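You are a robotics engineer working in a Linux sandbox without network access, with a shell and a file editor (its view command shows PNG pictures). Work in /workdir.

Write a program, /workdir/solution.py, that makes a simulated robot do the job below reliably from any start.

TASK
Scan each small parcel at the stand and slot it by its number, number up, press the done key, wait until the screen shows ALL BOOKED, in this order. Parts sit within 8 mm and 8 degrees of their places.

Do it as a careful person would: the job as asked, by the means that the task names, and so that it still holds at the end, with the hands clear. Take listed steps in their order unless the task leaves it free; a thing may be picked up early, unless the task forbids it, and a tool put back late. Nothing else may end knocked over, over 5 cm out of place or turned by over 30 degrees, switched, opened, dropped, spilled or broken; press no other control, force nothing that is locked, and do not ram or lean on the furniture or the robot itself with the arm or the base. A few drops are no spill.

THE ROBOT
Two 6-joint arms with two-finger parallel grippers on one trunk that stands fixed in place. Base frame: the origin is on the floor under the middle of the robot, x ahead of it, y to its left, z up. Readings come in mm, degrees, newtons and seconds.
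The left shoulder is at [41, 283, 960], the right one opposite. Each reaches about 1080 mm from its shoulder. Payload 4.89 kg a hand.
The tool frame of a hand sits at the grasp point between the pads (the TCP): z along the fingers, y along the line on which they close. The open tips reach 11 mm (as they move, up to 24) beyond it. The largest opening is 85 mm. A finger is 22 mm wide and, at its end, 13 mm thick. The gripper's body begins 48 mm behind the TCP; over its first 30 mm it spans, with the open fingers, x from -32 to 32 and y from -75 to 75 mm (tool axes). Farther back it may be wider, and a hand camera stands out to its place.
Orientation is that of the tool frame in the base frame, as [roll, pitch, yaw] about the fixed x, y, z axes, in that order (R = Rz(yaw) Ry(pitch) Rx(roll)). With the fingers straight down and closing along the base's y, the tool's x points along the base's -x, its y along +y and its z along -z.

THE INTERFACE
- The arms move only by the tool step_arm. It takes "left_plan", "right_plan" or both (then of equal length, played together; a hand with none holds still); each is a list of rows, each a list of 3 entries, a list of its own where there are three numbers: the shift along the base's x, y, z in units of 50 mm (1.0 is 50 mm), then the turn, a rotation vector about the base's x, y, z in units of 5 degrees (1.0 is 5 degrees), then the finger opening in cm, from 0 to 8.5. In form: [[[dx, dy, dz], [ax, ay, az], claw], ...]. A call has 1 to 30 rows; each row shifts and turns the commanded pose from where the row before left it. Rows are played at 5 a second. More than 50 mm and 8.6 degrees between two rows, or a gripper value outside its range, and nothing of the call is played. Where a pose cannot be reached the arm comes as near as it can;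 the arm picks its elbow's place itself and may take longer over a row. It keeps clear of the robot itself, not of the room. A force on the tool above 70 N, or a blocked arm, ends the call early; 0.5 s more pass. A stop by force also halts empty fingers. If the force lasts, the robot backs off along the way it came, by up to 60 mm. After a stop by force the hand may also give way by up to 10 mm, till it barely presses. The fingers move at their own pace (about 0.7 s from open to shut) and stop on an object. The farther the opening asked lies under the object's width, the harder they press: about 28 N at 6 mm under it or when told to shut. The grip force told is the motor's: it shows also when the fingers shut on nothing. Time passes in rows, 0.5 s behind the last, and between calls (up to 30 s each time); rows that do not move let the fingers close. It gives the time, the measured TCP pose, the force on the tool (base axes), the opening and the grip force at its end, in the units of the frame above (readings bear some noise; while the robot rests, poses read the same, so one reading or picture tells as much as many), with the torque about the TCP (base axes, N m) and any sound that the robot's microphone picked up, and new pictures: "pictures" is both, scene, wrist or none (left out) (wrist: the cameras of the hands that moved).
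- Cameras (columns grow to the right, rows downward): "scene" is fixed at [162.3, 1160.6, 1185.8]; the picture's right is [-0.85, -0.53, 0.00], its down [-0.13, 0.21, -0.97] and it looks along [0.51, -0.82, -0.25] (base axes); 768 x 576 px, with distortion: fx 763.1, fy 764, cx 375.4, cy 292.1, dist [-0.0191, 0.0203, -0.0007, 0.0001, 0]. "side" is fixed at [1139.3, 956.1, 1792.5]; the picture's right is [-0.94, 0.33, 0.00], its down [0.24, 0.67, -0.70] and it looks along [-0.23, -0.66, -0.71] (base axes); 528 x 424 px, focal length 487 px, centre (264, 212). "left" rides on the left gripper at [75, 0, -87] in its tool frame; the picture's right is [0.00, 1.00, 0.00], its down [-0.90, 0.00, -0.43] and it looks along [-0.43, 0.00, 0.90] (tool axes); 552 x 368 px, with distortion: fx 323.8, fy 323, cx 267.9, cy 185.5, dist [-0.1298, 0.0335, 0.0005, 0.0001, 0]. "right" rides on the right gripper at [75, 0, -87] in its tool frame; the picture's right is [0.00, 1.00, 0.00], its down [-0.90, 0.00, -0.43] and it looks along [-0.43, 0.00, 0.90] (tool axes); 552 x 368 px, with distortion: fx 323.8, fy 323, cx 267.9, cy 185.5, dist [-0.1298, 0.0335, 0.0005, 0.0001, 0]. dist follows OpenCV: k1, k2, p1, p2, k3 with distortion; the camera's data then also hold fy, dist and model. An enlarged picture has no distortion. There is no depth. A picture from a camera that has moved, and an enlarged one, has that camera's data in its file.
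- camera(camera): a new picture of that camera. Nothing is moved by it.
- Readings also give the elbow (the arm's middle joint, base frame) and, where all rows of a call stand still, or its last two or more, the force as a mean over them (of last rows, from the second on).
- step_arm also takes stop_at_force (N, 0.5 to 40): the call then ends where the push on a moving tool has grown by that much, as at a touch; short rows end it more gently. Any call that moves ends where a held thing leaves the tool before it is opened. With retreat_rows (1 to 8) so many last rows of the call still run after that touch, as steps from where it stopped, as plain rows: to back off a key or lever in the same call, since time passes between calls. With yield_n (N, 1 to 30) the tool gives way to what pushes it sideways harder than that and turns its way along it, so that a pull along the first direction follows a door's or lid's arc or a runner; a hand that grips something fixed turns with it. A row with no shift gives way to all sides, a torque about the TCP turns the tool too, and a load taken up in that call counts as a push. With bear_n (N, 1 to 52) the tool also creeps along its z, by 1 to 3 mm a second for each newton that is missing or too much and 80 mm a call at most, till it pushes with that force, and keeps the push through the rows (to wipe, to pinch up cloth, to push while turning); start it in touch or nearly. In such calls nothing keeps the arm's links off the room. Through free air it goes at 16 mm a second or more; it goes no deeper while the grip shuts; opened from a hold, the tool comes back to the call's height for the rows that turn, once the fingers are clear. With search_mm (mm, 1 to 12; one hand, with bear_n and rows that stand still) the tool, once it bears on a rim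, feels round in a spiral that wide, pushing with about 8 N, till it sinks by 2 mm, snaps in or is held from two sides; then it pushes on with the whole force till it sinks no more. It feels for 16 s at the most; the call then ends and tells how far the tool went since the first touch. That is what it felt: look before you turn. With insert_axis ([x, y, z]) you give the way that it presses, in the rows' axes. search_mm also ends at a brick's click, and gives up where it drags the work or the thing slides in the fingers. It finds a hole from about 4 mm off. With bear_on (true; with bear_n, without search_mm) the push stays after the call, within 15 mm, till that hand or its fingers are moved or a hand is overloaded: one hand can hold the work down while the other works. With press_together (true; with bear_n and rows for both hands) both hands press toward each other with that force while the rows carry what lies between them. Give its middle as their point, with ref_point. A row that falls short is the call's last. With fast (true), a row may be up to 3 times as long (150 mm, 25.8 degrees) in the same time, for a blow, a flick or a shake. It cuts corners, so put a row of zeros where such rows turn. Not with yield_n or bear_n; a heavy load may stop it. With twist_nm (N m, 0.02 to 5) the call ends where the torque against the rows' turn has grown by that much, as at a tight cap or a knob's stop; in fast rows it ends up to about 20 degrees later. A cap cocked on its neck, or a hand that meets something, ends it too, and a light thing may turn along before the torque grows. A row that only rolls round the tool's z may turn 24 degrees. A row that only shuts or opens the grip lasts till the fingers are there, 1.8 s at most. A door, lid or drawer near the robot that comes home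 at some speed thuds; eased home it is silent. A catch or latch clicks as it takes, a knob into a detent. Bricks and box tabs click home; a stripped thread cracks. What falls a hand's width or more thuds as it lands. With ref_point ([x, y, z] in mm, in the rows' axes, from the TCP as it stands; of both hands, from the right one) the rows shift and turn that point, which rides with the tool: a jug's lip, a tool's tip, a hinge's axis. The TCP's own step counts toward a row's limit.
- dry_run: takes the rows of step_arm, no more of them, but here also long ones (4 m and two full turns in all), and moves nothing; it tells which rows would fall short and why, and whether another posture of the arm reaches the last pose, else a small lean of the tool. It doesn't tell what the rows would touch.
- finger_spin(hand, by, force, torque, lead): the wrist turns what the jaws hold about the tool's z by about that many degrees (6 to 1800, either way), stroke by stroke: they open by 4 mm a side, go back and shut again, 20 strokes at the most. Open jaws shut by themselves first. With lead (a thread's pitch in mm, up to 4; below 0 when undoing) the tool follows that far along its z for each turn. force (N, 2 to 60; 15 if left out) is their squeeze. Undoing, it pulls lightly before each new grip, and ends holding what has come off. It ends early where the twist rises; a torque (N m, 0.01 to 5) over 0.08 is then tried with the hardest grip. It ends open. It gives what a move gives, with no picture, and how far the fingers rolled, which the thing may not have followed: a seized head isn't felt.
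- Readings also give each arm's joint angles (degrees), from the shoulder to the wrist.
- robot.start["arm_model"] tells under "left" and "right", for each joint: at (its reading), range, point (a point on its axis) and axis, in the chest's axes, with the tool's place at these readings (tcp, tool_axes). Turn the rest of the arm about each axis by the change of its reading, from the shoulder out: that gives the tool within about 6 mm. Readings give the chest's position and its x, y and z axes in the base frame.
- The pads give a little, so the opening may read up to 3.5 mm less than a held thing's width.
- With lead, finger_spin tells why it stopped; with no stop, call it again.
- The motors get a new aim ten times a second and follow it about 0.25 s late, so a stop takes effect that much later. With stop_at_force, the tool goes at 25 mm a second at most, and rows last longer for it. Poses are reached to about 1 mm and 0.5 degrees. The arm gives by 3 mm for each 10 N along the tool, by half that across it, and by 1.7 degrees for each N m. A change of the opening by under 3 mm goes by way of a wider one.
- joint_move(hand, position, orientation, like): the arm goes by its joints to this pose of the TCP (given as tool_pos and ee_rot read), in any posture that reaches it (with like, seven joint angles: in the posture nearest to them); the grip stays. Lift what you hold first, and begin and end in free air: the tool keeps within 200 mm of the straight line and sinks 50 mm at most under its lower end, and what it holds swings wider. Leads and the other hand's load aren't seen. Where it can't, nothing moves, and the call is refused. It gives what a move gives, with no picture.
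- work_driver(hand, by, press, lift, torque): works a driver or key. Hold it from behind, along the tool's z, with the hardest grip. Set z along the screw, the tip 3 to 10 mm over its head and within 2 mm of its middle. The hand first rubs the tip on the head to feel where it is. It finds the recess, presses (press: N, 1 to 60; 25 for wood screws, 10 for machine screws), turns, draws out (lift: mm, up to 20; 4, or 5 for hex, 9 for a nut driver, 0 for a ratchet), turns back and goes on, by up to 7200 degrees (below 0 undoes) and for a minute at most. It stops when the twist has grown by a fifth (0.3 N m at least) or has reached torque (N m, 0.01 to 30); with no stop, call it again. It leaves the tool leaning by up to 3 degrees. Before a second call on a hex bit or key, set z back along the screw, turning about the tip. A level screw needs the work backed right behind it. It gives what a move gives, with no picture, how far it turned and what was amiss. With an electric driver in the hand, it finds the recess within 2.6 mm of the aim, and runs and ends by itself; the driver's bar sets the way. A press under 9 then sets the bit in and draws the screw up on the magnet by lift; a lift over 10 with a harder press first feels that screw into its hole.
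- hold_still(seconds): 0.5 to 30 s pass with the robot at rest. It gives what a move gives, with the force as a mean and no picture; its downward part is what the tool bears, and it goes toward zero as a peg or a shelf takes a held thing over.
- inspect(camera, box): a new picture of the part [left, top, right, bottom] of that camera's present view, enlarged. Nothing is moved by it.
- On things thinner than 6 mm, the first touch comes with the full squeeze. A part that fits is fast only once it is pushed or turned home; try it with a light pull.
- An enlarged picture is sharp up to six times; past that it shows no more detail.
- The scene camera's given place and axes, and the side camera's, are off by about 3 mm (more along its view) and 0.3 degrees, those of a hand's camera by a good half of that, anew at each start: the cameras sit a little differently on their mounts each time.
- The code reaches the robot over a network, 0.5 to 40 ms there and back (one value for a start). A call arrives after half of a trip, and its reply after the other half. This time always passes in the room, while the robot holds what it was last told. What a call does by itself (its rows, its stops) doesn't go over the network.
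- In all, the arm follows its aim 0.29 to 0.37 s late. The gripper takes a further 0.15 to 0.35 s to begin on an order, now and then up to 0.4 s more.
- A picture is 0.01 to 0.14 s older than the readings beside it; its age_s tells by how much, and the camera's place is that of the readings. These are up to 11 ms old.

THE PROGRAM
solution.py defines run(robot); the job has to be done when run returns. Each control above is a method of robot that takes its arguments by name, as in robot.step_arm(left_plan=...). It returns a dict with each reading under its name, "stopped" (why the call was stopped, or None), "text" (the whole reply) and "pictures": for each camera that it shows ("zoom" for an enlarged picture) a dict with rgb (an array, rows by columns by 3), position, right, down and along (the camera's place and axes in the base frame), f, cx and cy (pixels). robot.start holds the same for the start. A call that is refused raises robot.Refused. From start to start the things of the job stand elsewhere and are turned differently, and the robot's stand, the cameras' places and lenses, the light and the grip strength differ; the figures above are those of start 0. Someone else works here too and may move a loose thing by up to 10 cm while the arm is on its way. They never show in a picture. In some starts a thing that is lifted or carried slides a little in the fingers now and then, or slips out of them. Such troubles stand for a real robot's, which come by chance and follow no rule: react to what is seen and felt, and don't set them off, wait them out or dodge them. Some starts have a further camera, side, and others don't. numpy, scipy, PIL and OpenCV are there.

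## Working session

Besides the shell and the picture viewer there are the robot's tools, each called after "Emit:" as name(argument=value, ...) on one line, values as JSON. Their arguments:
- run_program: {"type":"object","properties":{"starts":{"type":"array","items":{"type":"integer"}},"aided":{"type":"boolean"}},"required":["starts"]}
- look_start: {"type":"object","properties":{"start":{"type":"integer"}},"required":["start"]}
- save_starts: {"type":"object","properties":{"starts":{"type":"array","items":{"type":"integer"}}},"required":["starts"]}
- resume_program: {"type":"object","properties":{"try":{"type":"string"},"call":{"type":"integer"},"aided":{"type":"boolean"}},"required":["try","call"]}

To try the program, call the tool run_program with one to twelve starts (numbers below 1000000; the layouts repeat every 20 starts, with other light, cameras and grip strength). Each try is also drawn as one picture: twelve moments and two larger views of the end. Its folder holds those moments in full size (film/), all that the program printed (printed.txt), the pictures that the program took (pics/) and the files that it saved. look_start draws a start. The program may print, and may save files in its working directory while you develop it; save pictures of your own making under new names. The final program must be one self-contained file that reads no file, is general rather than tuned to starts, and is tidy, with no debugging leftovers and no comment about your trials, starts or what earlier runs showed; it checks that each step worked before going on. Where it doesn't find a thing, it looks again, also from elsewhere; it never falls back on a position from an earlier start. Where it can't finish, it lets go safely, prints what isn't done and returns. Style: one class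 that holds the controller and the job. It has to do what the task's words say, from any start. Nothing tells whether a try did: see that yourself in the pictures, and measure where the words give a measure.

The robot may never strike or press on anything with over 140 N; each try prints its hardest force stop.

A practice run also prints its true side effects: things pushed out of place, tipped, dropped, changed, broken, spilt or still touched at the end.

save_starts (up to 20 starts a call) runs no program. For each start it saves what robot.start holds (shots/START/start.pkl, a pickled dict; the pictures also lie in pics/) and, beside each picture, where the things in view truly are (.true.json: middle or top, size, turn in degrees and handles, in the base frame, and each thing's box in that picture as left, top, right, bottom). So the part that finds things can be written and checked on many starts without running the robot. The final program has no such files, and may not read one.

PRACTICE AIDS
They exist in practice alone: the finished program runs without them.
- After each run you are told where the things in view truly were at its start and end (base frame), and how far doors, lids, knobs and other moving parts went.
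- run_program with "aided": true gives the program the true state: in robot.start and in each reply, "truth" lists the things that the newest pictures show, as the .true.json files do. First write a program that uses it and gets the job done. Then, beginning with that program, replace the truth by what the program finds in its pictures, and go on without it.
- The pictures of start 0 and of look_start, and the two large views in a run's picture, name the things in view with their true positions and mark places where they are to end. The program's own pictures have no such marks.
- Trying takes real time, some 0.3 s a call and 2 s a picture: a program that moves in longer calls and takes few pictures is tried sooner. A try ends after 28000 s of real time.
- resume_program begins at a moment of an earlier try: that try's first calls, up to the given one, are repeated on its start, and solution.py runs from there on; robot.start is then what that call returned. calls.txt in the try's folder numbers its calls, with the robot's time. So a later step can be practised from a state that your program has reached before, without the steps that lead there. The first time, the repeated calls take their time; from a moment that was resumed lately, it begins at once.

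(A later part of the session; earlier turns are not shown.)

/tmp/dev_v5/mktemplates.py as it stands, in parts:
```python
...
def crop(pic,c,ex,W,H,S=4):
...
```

```bash
cd /workdir; md5sum solution.py /tmp/final_b.py; wc solution.py; python3 -c "import ast;ast.parse(open('solution.py').read())"; ls runs | tail -5
```

```text
b4e2626d66bf8b27a8f41e8f1ef682ff  solution.py
b4e2626d66bf8b27a8f41e8f1ef682ff  /tmp/final_b.py
 1733 11396 93159 solution.py
028_start17
028_start2
028_start3
028_start5
028_start7
```

Emit:
run_program(starts=[222,223,228,229,231,232,235,236,237,239,240,246])

```text
start 222: the program ran to its end; ended at 953 s after 574 calls; force stops 0; side effects: none; picture: runs/029_start222/film.png
truly, at the start (base frame, mm): small parcel middle [664.0, -25.0, 776.0], turned 68.0 degrees; small parcel middle [750.0, -129.0, 783.0], turned 174.0 degrees; small parcel middle [715.0, -229.0, 780.0], turned 179.0 degrees; small parcel middle [706.0, -291.0, 777.0], turned -180.0 degrees; small parcel middle [693.0, -369.0, 784.0], turned 162.0 degrees; small parcel middle [865.0, 55.0, 781.0], turned -123.0 degrees; small parcel middle [960.0, -53.0, 778.0], turned 179.0 degrees; small parcel middle [873.0, -213.0, 785.0], turned 178.0 degrees; small parcel middle [863.0, -289.0, 782.0], turned 179.0 degrees; small parcel middle [848.0, -353.0, 779.0], turned -176.0 degrees; done key middle [723.0, 60.0, 764.0], slid to -0.0 (shut 0.0, open 3.0); arrivals screen middle [1125.0, -170.0, 870.0], turned -90.0 degrees
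truly, at the end (base frame, mm): small parcel middle [873.0, 397.0, 782.0], turned 0.0 degrees; small parcel middle [717.0, 397.0, 789.0], turned 180.0 degrees; small parcel middle [872.0, 188.0, 786.0], turned 0.0 degrees; small parcel middle [717.0, 188.0, 783.0], turned 180.0 degrees; small parcel middle [718.0, 328.0, 790.0], turned -180.0 degrees; small parcel middle [873.0, 258.0, 787.0], turned 180.0 degrees; small parcel middle [717.0, 467.0, 784.0], turned -180.0 degrees; small parcel middle [873.0, 467.0, 791.0], turned 180.0 degrees; small parcel middle [717.0, 258.0, 788.0], turned -180.0 degrees; small parcel middle [873.0, 328.0, 785.0], turned -180.0 degrees; done key middle [723.0, 60.0, 764.0], slid to -0.0 (shut 0.0, open 3.0); arrivals screen middle [1125.0, -170.0, 870.0], turned -90.0 degrees
truly, parts that move: done key slides from 0 (shut) to 3 (open) mm: -0 at the start, -0 to 2.5 on the way, -0 at the end
a finger met something on its way down to parcel 10; trying again
a finger met something on its way down to parcel 10; trying again
All ten parcels are scanned and slotted, and the screen shows ALL BOOKED.

start 223: the program ran to its end; ended at 912 s after 575 calls; force stops 0; side effects: none; picture: runs/029_start223/film.png
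truly, at the start (base frame, mm): small parcel middle [751.0, -146.0, 776.0], turned 98.0 degrees; small parcel middle [641.0, -117.0, 783.0], turned -83.0 degrees; small parcel middle [715.0, -264.0, 780.0], turned 178.0 degrees; small parcel middle [685.0, -349.0, 777.0], turned -173.0 degrees; small parcel middle [713.0, -435.0, 784.0], turned -1.0 degrees; small parcel middle [846.0, -50.0, 781.0], turned -75.0 degrees; small parcel middle [965.0, -141.0, 778.0], turned 100.0 degrees; small parcel middle [870.0, -269.0, 785.0], turned -7.0 degrees; small parcel middle [850.0, -366.0, 782.0], turned -177.0 degrees; small parcel middle [990.0, -443.0, 779.0], turned -24.0 degrees; done key middle [723.0, 10.0, 764.0], slid to -0.0 (shut 0.0, open 3.0); arrivals screen middle [1125.0, -220.0, 870.0], turned -90.0 degrees
truly, at the end (base frame, mm): small parcel middle [872.0, 348.0, 782.0], turned -180.0 degrees; small parcel middle [717.0, 347.0, 789.0], turned 0.0 degrees; small parcel middle [872.0, 139.0, 786.0], turned -180.0 degrees; small parcel middle [716.0, 138.0, 783.0], turned -180.0 degrees; small parcel middle [716.0, 278.0, 790.0], turned 0.0 degrees; small parcel middle [872.0, 208.0, 787.0], turned 0.0 degrees; small parcel middle [716.0, 419.0, 784.0], turned 0.0 degrees; small parcel middle [873.0, 418.0, 791.0], turned 0.0 degrees; small parcel middle [715.0, 208.0, 788.0], turned -180.0 degrees; small parcel middle [872.0, 277.0, 785.0], turned 0.0 degrees; done key middle [723.0, 10.0, 764.0], slid to -0.0 (shut 0.0, open 3.0); arrivals screen middle [1125.0, -220.0, 870.0], turned -90.0 degrees
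truly, parts that move: done key slides from 0 (shut) to 3 (open) mm: -0 at the start, -0 to 2.6 on the way, -0 at the end
All ten parcels are scanned and slotted, and the screen shows ALL BOOKED.

start 228: the program ran to its end; ended at 944 s after 578 calls; force stops 0; side effects: none; picture: runs/029_start228/film.png
truly, at the start (base frame, mm): small parcel middle [643.0, -87.0, 776.0], turned 138.0 degrees; small parcel middle [699.0, -181.0, 783.0], turned 179.0 degrees; small parcel middle [725.0, -274.0, 780.0], turned 158.0 degrees; small parcel middle [678.0, -360.0, 777.0], turned 178.0 degrees; small parcel middle [717.0, -425.0, 784.0], turned -1.0 degrees; small parcel middle [808.0, -29.0, 781.0], turned -135.0 degrees; small parcel middle [978.0, -81.0, 778.0], turned 155.0 degrees; small parcel middle [880.0, -253.0, 785.0], turned 177.0 degrees; small parcel middle [895.0, -336.0, 782.0], turned -172.0 degrees; small parcel middle [905.0, -424.0, 779.0], turned 19.0 degrees; done key middle [723.0, 10.0, 764.0], slid to -0.0 (shut 0.0, open 3.0); arrivals screen middle [1125.0, -220.0, 870.0], turned -90.0 degrees
truly, at the end (base frame, mm): small parcel middle [873.0, 347.0, 782.0], turned -180.0 degrees; small parcel middle [717.0, 347.0, 789.0], turned 180.0 degrees; small parcel middle [872.0, 136.0, 786.0], turned 180.0 degrees; small parcel middle [715.0, 138.0, 783.0], turned 180.0 degrees; small parcel middle [716.0, 277.0, 790.0], turned 0.0 degrees; small parcel middle [872.0, 207.0, 787.0], turned -180.0 degrees; small parcel middle [717.0, 417.0, 784.0], turned -180.0 degrees; small parcel middle [873.0, 417.0, 791.0], turned 180.0 degrees; small parcel middle [717.0, 208.0, 788.0], turned -180.0 degrees; small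 parcel middle [873.0, 276.0, 785.0], turned 0.0 degrees; done key middle [723.0, 10.0, 764.0], slid to -0.0 (shut 0.0, open 3.0); arrivals screen middle [1125.0, -220.0, 870.0], turned -90.0 degrees
truly, parts that move: done key slides from 0 (shut) to 3 (open) mm: -0 at the start, -0 to 2.6 on the way, -0 at the end
parcel 9 can't be taken that way any more; trying again
All ten parcels are scanned and slotted, and the screen shows ALL BOOKED.

start 229: the program ran to its end; ended at 940 s after 581 calls; force stops 0; side effects: none; picture: runs/029_start229/film.png
truly, at the start (base frame, mm): small parcel middle [826.0, 134.0, 776.0], turned 78.0 degrees; small parcel middle [686.0, 50.0, 783.0], turned 171.0 degrees; small parcel middle [709.0, -115.0, 780.0], turned -172.0 degrees; small parcel middle [703.0, -238.0, 777.0], turned 175.0 degrees; small parcel middle [725.0, -306.0, 784.0], turned 178.0 degrees; small parcel middle [961.0, 58.0, 781.0], turned 144.0 degrees; small parcel middle [860.0, -31.0, 778.0], turned 180.0 degrees; small parcel middle [856.0, -101.0, 785.0], turned -177.0 degrees; small parcel middle [1016.0, -167.0, 782.0], turned -38.0 degrees; small parcel middle [883.0, -298.0, 779.0], turned 20.0 degrees; done key middle [723.0, 160.0, 764.0], slid to -0.0 (shut 0.0, open 3.0); arrivals screen middle [1125.0, -70.0, 870.0], turned -90.0 degrees
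truly, at the end (base frame, mm): small parcel middle [873.0, 498.0, 782.0], turned 0.0 degrees; small parcel middle [717.0, 498.0, 789.0], turned 180.0 degrees; small parcel middle [873.0, 288.0, 786.0], turned 180.0 degrees; small parcel middle [716.0, 288.0, 783.0], turned 180.0 degrees; small parcel middle [717.0, 428.0, 790.0], turned 180.0 degrees; small parcel middle [873.0, 358.0, 787.0], turned 180.0 degrees; small parcel middle [716.0, 567.0, 784.0], turned 180.0 degrees; small parcel middle [873.0, 566.0, 791.0], turned 180.0 degrees; small parcel middle [716.0, 356.0, 788.0], turned 0.0 degrees; small parcel middle [874.0, 427.0, 785.0], turned 0.0 degrees; done key middle [723.0, 160.0, 764.0], slid to -0.0 (shut 0.0, open 3.0); arrivals screen middle [1125.0, -70.0, 870.0], turned -90.0 degrees
truly, parts that move: done key slides from 0 (shut) to 3 (open) mm: -0 at the start, -0 to 2.7 on the way, -0 at the end
parcel 6 slipped out of the left hand; trying again
parcel 3 slipped out of the right hand; trying again
parcel 3 slipped out of the left hand; trying again
parcel 3 slipped out of the left hand; trying again
parcel 4 slipped out of the left hand; trying again
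All ten parcels are scanned and slotted, and the screen shows ALL BOOKED.

start 231: the program ran to its end; ended at 920 s after 556 calls; force stops 0; side effects: none; picture: runs/029_start231/film.png
truly, at the start (base frame, mm): small parcel middle [645.0, -109.0, 776.0], turned 165.0 degrees; small parcel middle [688.0, -202.0, 783.0], turned 7.0 degrees; small parcel middle [669.0, -300.0, 780.0], turned 177.0 degrees; small parcel middle [685.0, -377.0, 777.0], turned 179.0 degrees; small parcel middle [716.0, -497.0, 784.0], turned 82.0 degrees; small parcel middle [839.0, -78.0, 781.0], turned 67.0 degrees; small parcel middle [841.0, -191.0, 778.0], turned 170.0 degrees; small parcel middle [940.0, -304.0, 785.0], turned 173.0 degrees; small parcel middle [860.0, -397.0, 782.0], turned -168.0 degrees; small parcel middle [848.0, -477.0, 779.0], turned -5.0 degrees; done key middle [723.0, -40.0, 764.0], slid to -0.0 (shut 0.0, open 3.0); arrivals screen middle [1125.0, -270.0, 870.0], turned -90.0 degrees
truly, at the end (base frame, mm): small parcel middle [871.0, 297.0, 782.0], turned -180.0 degrees; small parcel middle [716.0, 298.0, 789.0], turned 0.0 degrees; small parcel middle [871.0, 88.0, 786.0], turned 180.0 degrees; small parcel middle [715.0, 88.0, 783.0], turned -180.0 degrees; small parcel middle [716.0, 227.0, 790.0], turned 180.0 degrees; small parcel middle [872.0, 157.0, 787.0], turned 0.0 degrees; small parcel middle [717.0, 365.0, 784.0], turned 180.0 degrees; small parcel middle [871.0, 367.0, 791.0], turned -180.0 degrees; small parcel middle [715.0, 158.0, 788.0], turned 180.0 degrees; small parcel middle [872.0, 227.0, 785.0], turned 0.0 degrees; done key middle [723.0, -40.0, 764.0], slid to -0.0 (shut 0.0, open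 3.0); arrivals screen middle [1125.0, -270.0, 870.0], turned -90.0 degrees
truly, parts that move: done key slides from 0 (shut) to 3 (open) mm: -0 at the start, -0 to 2.6 on the way, -0 at the end
All ten parcels are scanned and slotted, and the screen shows ALL BOOKED.

start 232: the program ran to its end; ended at 972 s after 584 calls; force stops 0; side effects: none; picture: runs/029_start232/film.png
truly, at the start (base frame, mm): small parcel middle [705.0, -140.0, 776.0], turned -156.0 degrees; small parcel middle [666.0, -237.0, 783.0], turned -178.0 degrees; small parcel middle [664.0, -311.0, 780.0], turned -180.0 degrees; small parcel middle [691.0, -384.0, 777.0], turned 175.0 degrees; small parcel middle [683.0, -494.0, 784.0], turned -64.0 degrees; small parcel middle [857.0, -106.0, 781.0], turned 130.0 degrees; small parcel middle [948.0, -256.0, 778.0], turned 177.0 degrees; small parcel middle [904.0, -369.0, 785.0], turned -147.0 degrees; small parcel middle [798.0, -461.0, 782.0], turned 94.0 degrees; small parcel middle [962.0, -486.0, 779.0], turned -10.0 degrees; done key middle [723.0, -40.0, 764.0], slid to -0.0 (shut 0.0, open 3.0); arrivals screen middle [1125.0, -270.0, 870.0], turned -90.0 degrees
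truly, at the end (base frame, mm): small parcel middle [871.0, 298.0, 782.0], turned -180.0 degrees; small parcel middle [715.0, 298.0, 789.0], turned -180.0 degrees; small parcel middle [871.0, 89.0, 786.0], turned 180.0 degrees; small parcel middle [716.0, 89.0, 783.0], turned 180.0 degrees; small parcel middle [716.0, 228.0, 790.0], turned 0.0 degrees; small parcel middle [873.0, 159.0, 787.0], turned -180.0 degrees; small parcel middle [715.0, 369.0, 784.0], turned 180.0 degrees; small parcel middle [870.0, 369.0, 791.0], turned -180.0 degrees; small parcel middle [715.0, 159.0, 788.0], turned -180.0 degrees; small parcel middle [872.0, 227.0, 785.0], turned 0.0 degrees; done key middle [723.0, -40.0, 764.0], slid to -0.0 (shut 0.0, open 3.0); arrivals screen middle [1125.0, -270.0, 870.0], turned -90.0 degrees
truly, parts that move: done key slides from 0 (shut) to 3 (open) mm: -0 at the start, -0 to 2.7 on the way, -0 at the end
parcel 2 slipped out of the left hand; trying again
parcel 3 slipped out of the left hand; trying again
All ten parcels are scanned and slotted, and the screen shows ALL BOOKED.

start 235: the program ran to its end; ended at 878 s after 562 calls; force stops 0; side effects: none; picture: runs/029_start235/film.png
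truly, at the start (base frame, mm): small parcel middle [685.0, -30.0, 776.0], turned 22.0 degrees; small parcel middle [696.0, -129.0, 783.0], turned 178.0 degrees; small parcel middle [729.0, -204.0, 780.0], turned -172.0 degrees; small parcel middle [688.0, -283.0, 777.0], turned -172.0 degrees; small parcel middle [677.0, -372.0, 784.0], turned -167.0 degrees; small parcel middle [841.0, -25.0, 781.0], turned 33.0 degrees; small parcel middle [907.0, -134.0, 778.0], turned -168.0 degrees; small parcel middle [870.0, -214.0, 785.0], turned -178.0 degrees; small parcel middle [894.0, -290.0, 782.0], turned -179.0 degrees; small parcel middle [921.0, -368.0, 779.0], turned 167.0 degrees; done key middle [723.0, 60.0, 764.0], slid to -0.0 (shut 0.0, open 3.0); arrivals screen middle [1125.0, -170.0, 870.0], turned -90.0 degrees
truly, at the end (base frame, mm): small parcel middle [871.0, 400.0, 782.0], turned 0.0 degrees; small parcel middle [716.0, 396.0, 789.0], turned 180.0 degrees; small parcel middle [872.0, 188.0, 786.0], turned -180.0 degrees; small parcel middle [716.0, 189.0, 783.0], turned -180.0 degrees; small parcel middle [717.0, 327.0, 790.0], turned -180.0 degrees; small parcel middle [873.0, 257.0, 787.0], turned 0.0 degrees; small parcel middle [717.0, 468.0, 784.0], turned -180.0 degrees; small parcel middle [871.0, 469.0, 791.0], turned -180.0 degrees; small parcel middle [717.0, 258.0, 788.0], turned 180.0 degrees; small parcel middle [873.0, 329.0, 785.0], turned 180.0 degrees; done key middle [723.0, 60.0, 764.0], slid to -0.0 (shut 0.0, open 3.0); arrivals screen middle [1125.0, -170.0, 870.0], turned -90.0 degrees; arrivals notice middle [1045.0, 321.0, 834.0], turned -92.0 degrees
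truly, parts that move: done key slides from 0 (shut) to 3 (open) mm: -0 at the start, -0 to 2.6 on the way, -0 at the end
All ten parcels are scanned and slotted, and the screen shows ALL BOOKED.

start 236: the program ran to its end; ended at 843 s after 539 calls; force stops 0; side effects: none; picture: runs/029_start236/film.png
truly, at the start (base frame, mm): small parcel middle [806.0, -105.0, 776.0], turned -3.0 degrees; small parcel middle [768.0, -180.0, 783.0], turned 178.0 degrees; small parcel middle [757.0, -259.0, 780.0], turned 172.0 degrees; small parcel middle [765.0, -341.0, 777.0], turned -176.0 degrees; small parcel middle [687.0, -451.0, 784.0], turned -79.0 degrees; small parcel middle [963.0, -71.0, 781.0], turned -11.0 degrees; small parcel middle [926.0, -197.0, 778.0], turned 179.0 degrees; small parcel middle [894.0, -265.0, 785.0], turned 177.0 degrees; small parcel middle [966.0, -343.0, 782.0], turned 174.0 degrees; small parcel middle [943.0, -451.0, 779.0], turned 159.0 degrees; done key middle [773.0, 10.0, 764.0], slid to -0.0 (shut 0.0, open 3.0); arrivals screen middle [1175.0, -220.0, 870.0], turned -90.0 degrees
truly, at the end (base frame, mm): small parcel middle [921.0, 349.0, 782.0], turned 0.0 degrees; small parcel middle [765.0, 349.0, 789.0], turned 180.0 degrees; small parcel middle [922.0, 139.0, 786.0], turned -180.0 degrees; small parcel middle [765.0, 140.0, 783.0], turned 180.0 degrees; small parcel middle [766.0, 278.0, 790.0], turned 0.0 degrees; small parcel middle [923.0, 208.0, 787.0], turned 0.0 degrees; small parcel middle [766.0, 417.0, 784.0], turned 180.0 degrees; small parcel middle [922.0, 418.0, 791.0], turned 180.0 degrees; small parcel middle [765.0, 208.0, 788.0], turned -180.0 degrees; small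 parcel middle [922.0, 278.0, 785.0], turned -180.0 degrees; done key middle [773.0, 10.0, 764.0], slid to -0.0 (shut 0.0, open 3.0); arrivals screen middle [1175.0, -220.0, 870.0], turned -90.0 degrees
truly, parts that move: done key slides from 0 (shut) to 3 (open) mm: -0 at the start, -0 to 2.4 on the way, -0 at the end
All ten parcels are scanned and slotted, and the screen shows ALL BOOKED.

start 237: the program ran to its end; ended at 800 s after 520 calls; force stops 0; side effects: none; picture: runs/029_start237/film.png
truly, at the start (base frame, mm): small parcel middle [619.0, 4.0, 776.0], turned 76.0 degrees; small parcel middle [700.0, -122.0, 783.0], turned -179.0 degrees; small parcel middle [695.0, -196.0, 780.0], turned -179.0 degrees; small parcel middle [676.0, -278.0, 777.0], turned 165.0 degrees; small parcel middle [654.0, -397.0, 784.0], turned 120.0 degrees; small parcel middle [895.0, 6.0, 781.0], turned 2.0 degrees; small parcel middle [853.0, -67.0, 778.0], turned -178.0 degrees; small parcel middle [849.0, -199.0, 785.0], turned -179.0 degrees; small parcel middle [918.0, -275.0, 782.0], turned -167.0 degrees; small parcel middle [779.0, -390.0, 779.0], turned 136.0 degrees; done key middle [723.0, 60.0, 764.0], slid to -0.0 (shut 0.0, open 3.0); arrivals screen middle [1125.0, -170.0, 870.0], turned -90.0 degrees
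truly, at the end (base frame, mm): small parcel middle [872.0, 397.0, 782.0], turned 180.0 degrees; small parcel middle [715.0, 398.0, 789.0], turned 180.0 degrees; small parcel middle [871.0, 189.0, 786.0], turned -180.0 degrees; small parcel middle [715.0, 187.0, 783.0], turned -180.0 degrees; small parcel middle [715.0, 328.0, 790.0], turned -180.0 degrees; small parcel middle [872.0, 258.0, 787.0], turned 0.0 degrees; small parcel middle [716.0, 467.0, 784.0], turned 180.0 degrees; small parcel middle [872.0, 468.0, 791.0], turned -180.0 degrees; small parcel middle [715.0, 258.0, 788.0], turned 180.0 degrees; small parcel middle [873.0, 328.0, 785.0], turned 180.0 degrees; done key middle [723.0, 60.0, 764.0], slid to -0.0 (shut 0.0, open 3.0); arrivals screen middle [1125.0, -170.0, 870.0], turned -90.0 degrees
truly, parts that move: done key slides from 0 (shut) to 3 (open) mm: -0 at the start, -0 to 2.5 on the way, -0 at the end
All ten parcels are scanned and slotted, and the screen shows ALL BOOKED.

start 239: the program ran to its end; ended at 914 s after 575 calls; force stops 0; side effects: none; picture: runs/029_start239/film.png
truly, at the start (base frame, mm): small parcel middle [715.0, -25.0, 776.0], turned -144.0 degrees; small parcel middle [782.0, -133.0, 783.0], turned 179.0 degrees; small parcel middle [710.0, -204.0, 780.0], turned 170.0 degrees; small parcel middle [717.0, -285.0, 777.0], turned -177.0 degrees; small parcel middle [723.0, -366.0, 784.0], turned -11.0 degrees; small parcel middle [920.0, -20.0, 781.0], turned -160.0 degrees; small parcel middle [955.0, -118.0, 778.0], turned 9.0 degrees; small parcel middle [865.0, -210.0, 785.0], turned 180.0 degrees; small parcel middle [885.0, -281.0, 782.0], turned 1.0 degrees; small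 parcel middle [1005.0, -357.0, 779.0], turned -71.0 degrees; done key middle [723.0, 60.0, 764.0], slid to -0.0 (shut 0.0, open 3.0); arrivals screen middle [1125.0, -170.0, 870.0], turned -90.0 degrees
truly, at the end (base frame, mm): small parcel middle [873.0, 398.0, 782.0], turned -180.0 degrees; small parcel middle [717.0, 398.0, 789.0], turned 180.0 degrees; small parcel middle [872.0, 188.0, 786.0], turned -180.0 degrees; small parcel middle [716.0, 188.0, 783.0], turned 180.0 degrees; small parcel middle [717.0, 328.0, 790.0], turned 0.0 degrees; small parcel middle [872.0, 257.0, 787.0], turned 180.0 degrees; small parcel middle [716.0, 467.0, 784.0], turned 0.0 degrees; small parcel middle [873.0, 468.0, 791.0], turned -180.0 degrees; small parcel middle [716.0, 258.0, 788.0], turned 0.0 degrees; small parcel middle [873.0, 327.0, 785.0], turned 0.0 degrees; done key middle [723.0, 60.0, 764.0], slid to -0.0 (shut 0.0, open 3.0); arrivals screen middle [1125.0, -170.0, 870.0], turned -90.0 degrees; arrivals notice middle [1057.0, 290.0, 834.0], turned -96.0 degrees
truly, parts that move: done key slides from 0 (shut) to 3 (open) mm: -0 at the start, -0 to 2.5 on the way, -0 at the end
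All ten parcels are scanned and slotted, and the screen shows ALL BOOKED.

start 240: the program ran to its end; ended at 971 s after 620 calls; force stops 0; side effects: none; picture: runs/029_start240/film.png
truly, at the start (base frame, mm): small parcel middle [827.0, -8.0, 776.0], turned 71.0 degrees; small parcel middle [681.0, -53.0, 783.0], turned -27.0 degrees; small parcel middle [733.0, -199.0, 780.0], turned 174.0 degrees; small parcel middle [694.0, -275.0, 777.0], turned -179.0 degrees; small parcel middle [700.0, -387.0, 784.0], turned -1.0 degrees; small parcel middle [945.0, -20.0, 781.0], turned 24.0 degrees; small parcel middle [887.0, -126.0, 778.0], turned 174.0 degrees; small parcel middle [878.0, -195.0, 785.0], turned 180.0 degrees; small parcel middle [893.0, -334.0, 782.0], turned 9.0 degrees; small parcel middle [859.0, -415.0, 779.0], turned 173.0 degrees; done key middle [723.0, 60.0, 764.0], slid to -0.0 (shut 0.0, open 3.0); arrivals screen middle [1125.0, -170.0, 870.0], turned -90.0 degrees
truly, at the end (base frame, mm): small parcel middle [872.0, 397.0, 782.0], turned 0.0 degrees; small parcel middle [716.0, 398.0, 789.0], turned 0.0 degrees; small parcel middle [871.0, 186.0, 786.0], turned 180.0 degrees; small parcel middle [717.0, 187.0, 783.0], turned 180.0 degrees; small parcel middle [716.0, 329.0, 790.0], turned 0.0 degrees; small parcel middle [872.0, 257.0, 787.0], turned 0.0 degrees; small parcel middle [716.0, 467.0, 784.0], turned -180.0 degrees; small parcel middle [872.0, 466.0, 791.0], turned 180.0 degrees; small parcel middle [716.0, 258.0, 788.0], turned 0.0 degrees; small parcel middle [872.0, 327.0, 785.0], turned 180.0 degrees; done key middle [723.0, 60.0, 764.0], slid to -0.0 (shut 0.0, open 3.0); arrivals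 screen middle [1125.0, -170.0, 870.0], turned -90.0 degrees
truly, parts that move: done key slides from 0 (shut) to 3 (open) mm: -0 at the start, -0 to 2.5 on the way, -0 at the end
parcel 4 slipped out of the right hand; trying again
the right arm was stopped: stopped in row 3 (right hand): the held thing left the tool; the commanded pose is now the measured one; trying again
parcel 4 slipped out of the left hand; trying again
parcel 8 slipped out of the right hand; trying again
parcel 8 slipped out of the right hand; trying again
parcel 8 slipped out of the right hand; trying again
All ten parcels are scanned and slotted, and the screen shows ALL BOOKED.

start 246: the program ran to its end; ended at 894 s after 535 calls; force stops 0; side effects: none; picture: runs/029_start246/film.png
truly, at the start (base frame, mm): small parcel middle [710.0, -113.0, 776.0], turned -168.0 degrees; small parcel middle [695.0, -212.0, 783.0], turned -167.0 degrees; small parcel middle [804.0, -316.0, 780.0], turned -178.0 degrees; small parcel middle [736.0, -436.0, 777.0], turned -125.0 degrees; small parcel middle [634.0, -488.0, 784.0], turned -99.0 degrees; small parcel middle [886.0, -78.0, 781.0], turned -131.0 degrees; small parcel middle [871.0, -207.0, 778.0], turned 16.0 degrees; small parcel middle [968.0, -318.0, 785.0], turned 172.0 degrees; small parcel middle [863.0, -389.0, 782.0], turned 179.0 degrees; small parcel middle [969.0, -479.0, 779.0], turned -19.0 degrees; done key middle [723.0, -40.0, 764.0], slid to -0.0 (shut 0.0, open 3.0); arrivals screen middle [1125.0, -270.0, 870.0], turned -90.0 degrees
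truly, at the end (base frame, mm): small parcel middle [873.0, 296.0, 782.0], turned 180.0 degrees; small parcel middle [717.0, 298.0, 789.0], turned -180.0 degrees; small parcel middle [872.0, 87.0, 786.0], turned -180.0 degrees; small parcel middle [716.0, 87.0, 783.0], turned 180.0 degrees; small parcel middle [716.0, 228.0, 790.0], turned 0.0 degrees; small parcel middle [872.0, 157.0, 787.0], turned 180.0 degrees; small parcel middle [716.0, 367.0, 784.0], turned 0.0 degrees; small parcel middle [872.0, 367.0, 791.0], turned 180.0 degrees; small parcel middle [716.0, 158.0, 788.0], turned -180.0 degrees; small parcel middle [872.0, 227.0, 785.0], turned 0.0 degrees; done key middle [723.0, -40.0, 764.0], slid to -0.0 (shut 0.0, open 3.0); arrivals screen middle [1125.0, -270.0, 870.0], turned -90.0 degrees
truly, parts that move: done key slides from 0 (shut) to 3 (open) mm: -0 at the start, -0 to 2.6 on the way, -0 at the end
All ten parcels are scanned and slotted, and the screen shows ALL BOOKED.
```

```bash
cd /workdir; md5sum solution.py; ls runs/029_start222; ls runs/029_start222/film | head -20; for d in runs/029_*; do echo "$d: $(grep -c 'slipped\|held thing left' $d/printed.txt) slips; $(grep -c 'finger met' $d/printed.txt) touches"; done; grep -il thud runs/029_*/calls.txt; ls runs/029_start222/*.json runs/029_start222/*.txt
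```

```text
b4e2626d66bf8b27a8f41e8f1ef682ff  solution.py
calls.txt
film
film.png
pics
printed.txt
solution.py
00_0s.png
01_39s.png
02_86s.png
03_112s.png
04_161s.png
05_227s.png
06_315s.png
07_437s.png
08_598s.png
09_702s.png
10_823s.png
11_953s.png
runs/029_start222: 0 slips; 2 touches
runs/029_start223: 0 slips; 0 touches
runs/029_start228: 0 slips; 0 touches
runs/029_start229: 5 slips; 0 touches
runs/029_start231: 0 slips; 0 touches
runs/029_start232: 2 slips; 0 touches
runs/029_start235: 0 slips; 0 touches
runs/029_start236: 0 slips; 0 touches
runs/029_start237: 0 slips; 0 touches
runs/029_start239: 0 slips; 0 touches
runs/029_start240: 6 slips; 0 touches
runs/029_start246: 0 slips; 0 touches
runs/029_start222/calls.txt
runs/029_start222/printed.txtls: cannot access 'runs/029_start222/*.json': No such file or directory
```

View /workdir/runs/029_start240/film.png

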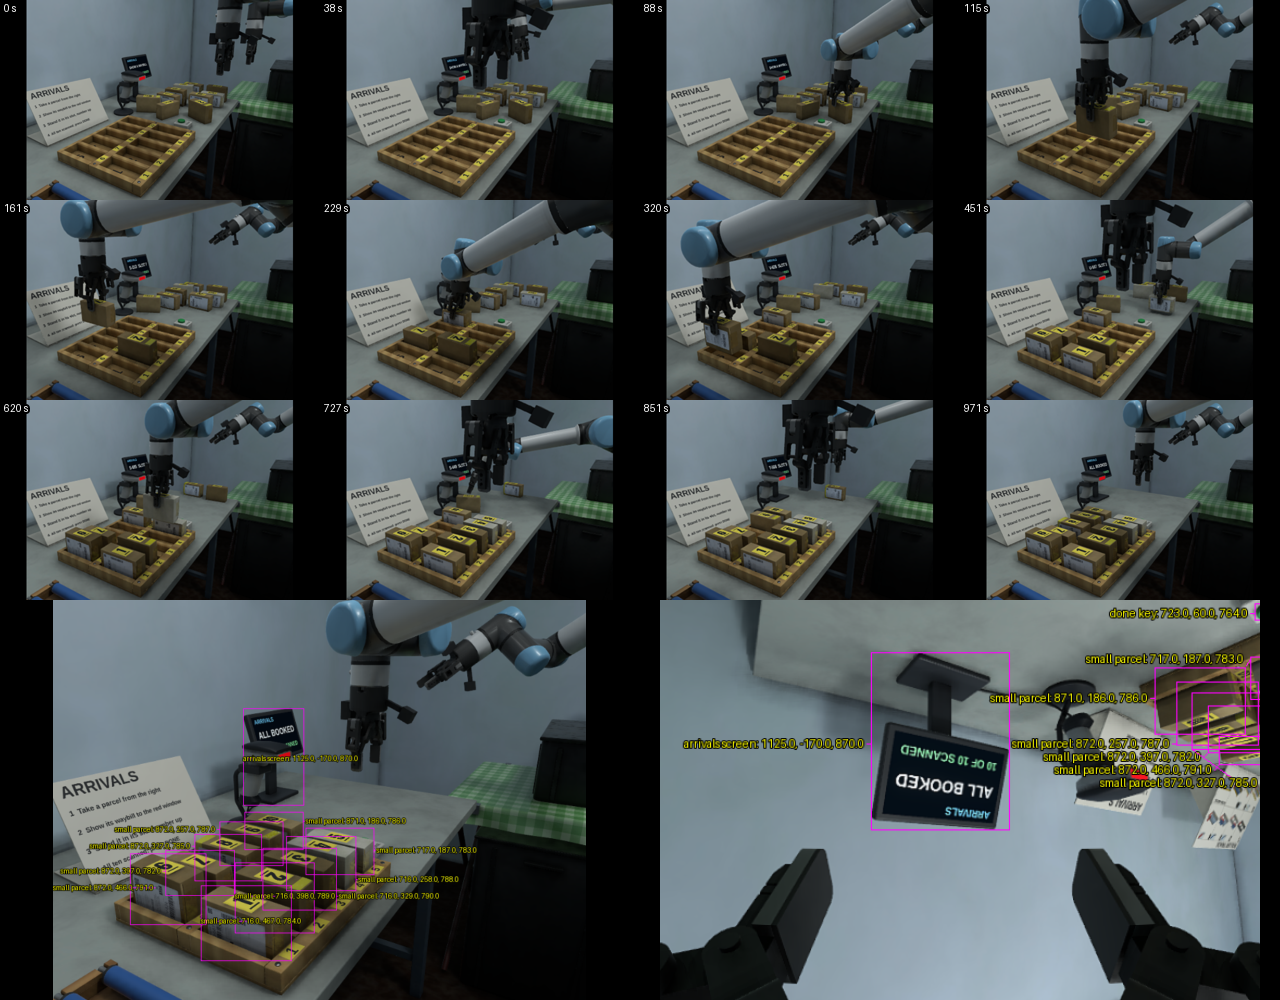

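View /workdir/runs/029_start229/film.png

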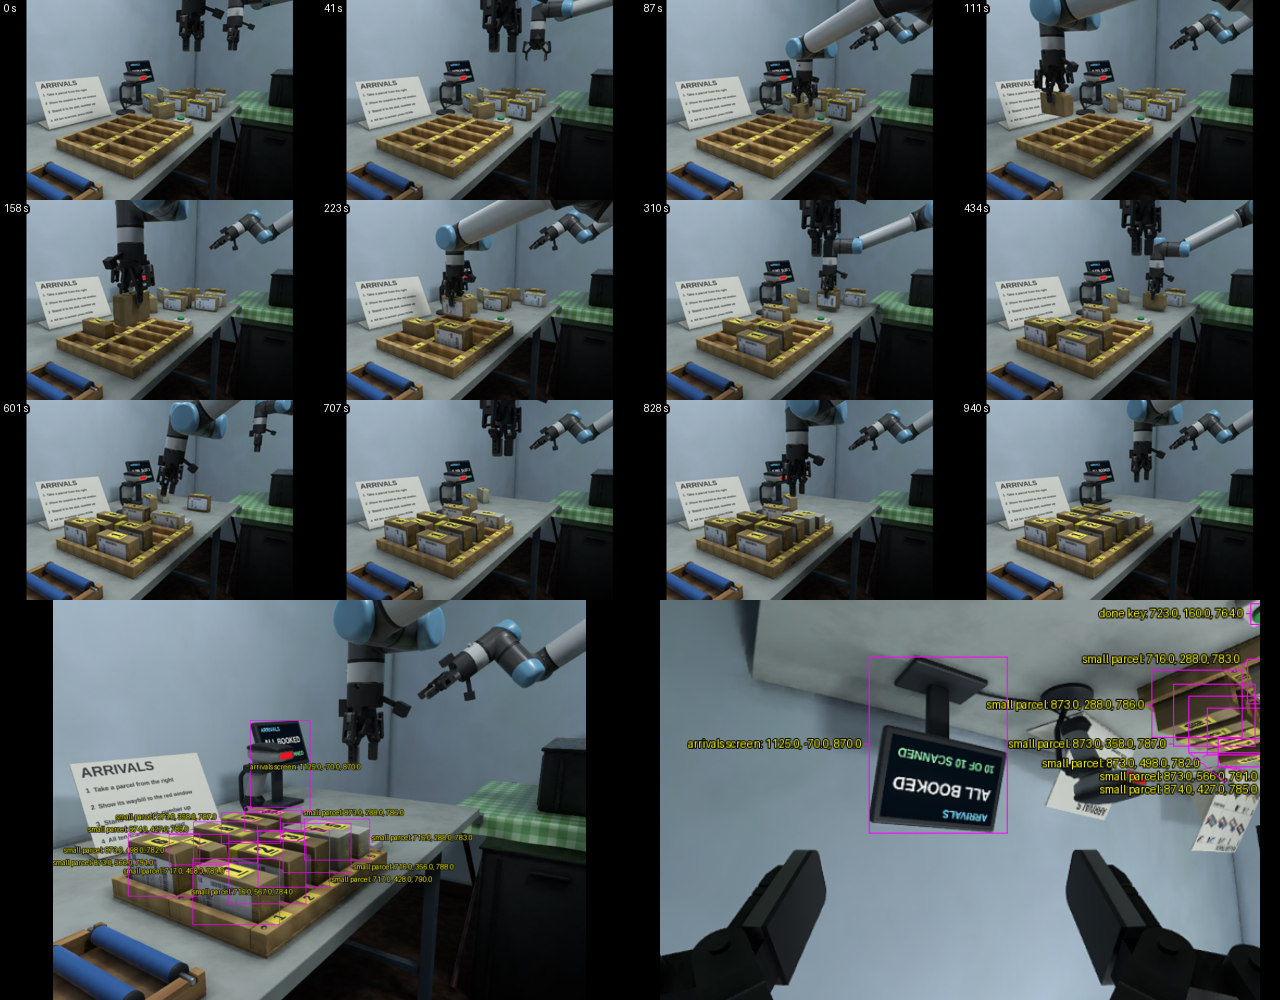

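```bash
cd /workdir; cat > /tmp/chk.py <<'E'
import numpy as np, glob
from PIL import Image, ImageDraw
ends={
222:((723,60),[(873,397),(717,397),(872,188),(717,188),(718,328),(873,258),(717,467),(873,467),(717,258),(873,328)]),
223:((723,10),[(872,348),(717,347),(872,139),(716,138),(716,278),(872,208),(716,419),(873,418),(715,208),(872,277)]),
228:((723,10),[(873,347),(717,347),(872,136),(715,138),(716,277),(872,207),(717,417),(873,417),(717,208),(873,276)]),
229:((723,160),[(873,498),(717,498),(873,288),(716,288),(717,428),(873,358),(716,567),(873,566),(716,356),(874,427)]),
231:((723,-40),[(871,297),(716,298),(871,88),(715,88),(716,227),(872,157),(717,365),(871,367),(715,158),(872,227)]),
232:((723,-40),[(871,298),(715,298),(871,89),(716,89),(716,228),(873,159),(715,369),(870,369),(715,159),(872,227)]),
235:((723,60),[(871,400),(716,396),(872,188),(716,189),(717,327),(873,257),(717,468),(871,469),(717,258),(873,329)]),
236:((773,10),[(921,349),(765,349),(922,139),(765,140),(766,278),(923,208),(766,417),(922,418),(765,208),(922,278)]),
237:((723,60),[(872,397),(715,398),(871,189),(715,187),(715,328),(872,258),(716,467),(872,468),(715,258),(873,328)]),
239:((723,60),[(873,398),(717,398),(872,188),(716,188),(717,328),(872,257),(716,467),(873,468),(716,258),(873,327)]),
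240:((723,60),[(872,397),(716,398),(871,186),(717,187),(716,329),(872,257),(716,467),(872,466),(716,258),(872,327)]),
246:((723,-40),[(873,296),(717,298),(872,87),(716,87),(716,228),(872,157),(716,367),(872,367),(716,158),(872,227)])}
order=[7,2,10,5,3,9,1,6,4,8]
for s,(k,ps) in ends.items():
    e=[np.hypot(p[0]-(k[0]-723+(716 if n<6 else 872)),p[1]-(k[1]-60+468-70*((n-1)%5))) for n,p in zip(order,ps)]
    print(s,'worst %.1f mm'%max(e))
W=Image.new('RGB',(3*640,4*200*1+0))
tiles=[]
for s in ends:
    im=Image.open(f'runs/029_start{s}/film.png').convert('RGB')
    t=im.crop((0,600,1280,1000)).resize((800,250),Image.LANCZOS)
    ImageDraw.Draw(t).text((2,2),str(s),fill='white'); tiles.append(t)
W=Image.new('RGB',(1600,1500))
for i,t in enumerate(tiles): W.paste(t,((i%2)*800,(i//2)*250))
W.save('/tmp/ends_029.png')
E
python3 /tmp/chk.py; cat runs/029_start240/printed.txt; grep -n "stopped\|left the tool" runs/029_start240/calls.txt | head -20; tail -3 runs/029_start240/calls.txt | cut -c1-300; grep -n -i "start [0-9]\|trial\|debug\|truth\|open(" solution.py | head
```

```text
222 worst 2.0 mm
223 worst 1.4 mm
228 worst 2.2 mm
229 worst 2.2 mm
231 worst 3.2 mm
232 worst 2.2 mm
235 worst 2.2 mm
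236 worst 2.2 mm
237 worst 1.4 mm
239 worst 1.4 mm
240 worst 2.2 mm
246 worst 2.2 mm
parcel 4 slipped out of the right hand; trying again
the right arm was stopped: stopped in row 3 (right hand): the held thing left the tool; the commanded pose is now the measured one; trying again
parcel 4 slipped out of the left hand; trying again
parcel 8 slipped out of the right hand; trying again
parcel 8 slipped out of the right hand; trying again
parcel 8 slipped out of the right hand; trying again
All ten parcels are scanned and slotted, and the screen shows ALL BOOKED.
618 969.4 s step_arm
619 971.0 s hold_still
620 971.0 s inspect
```

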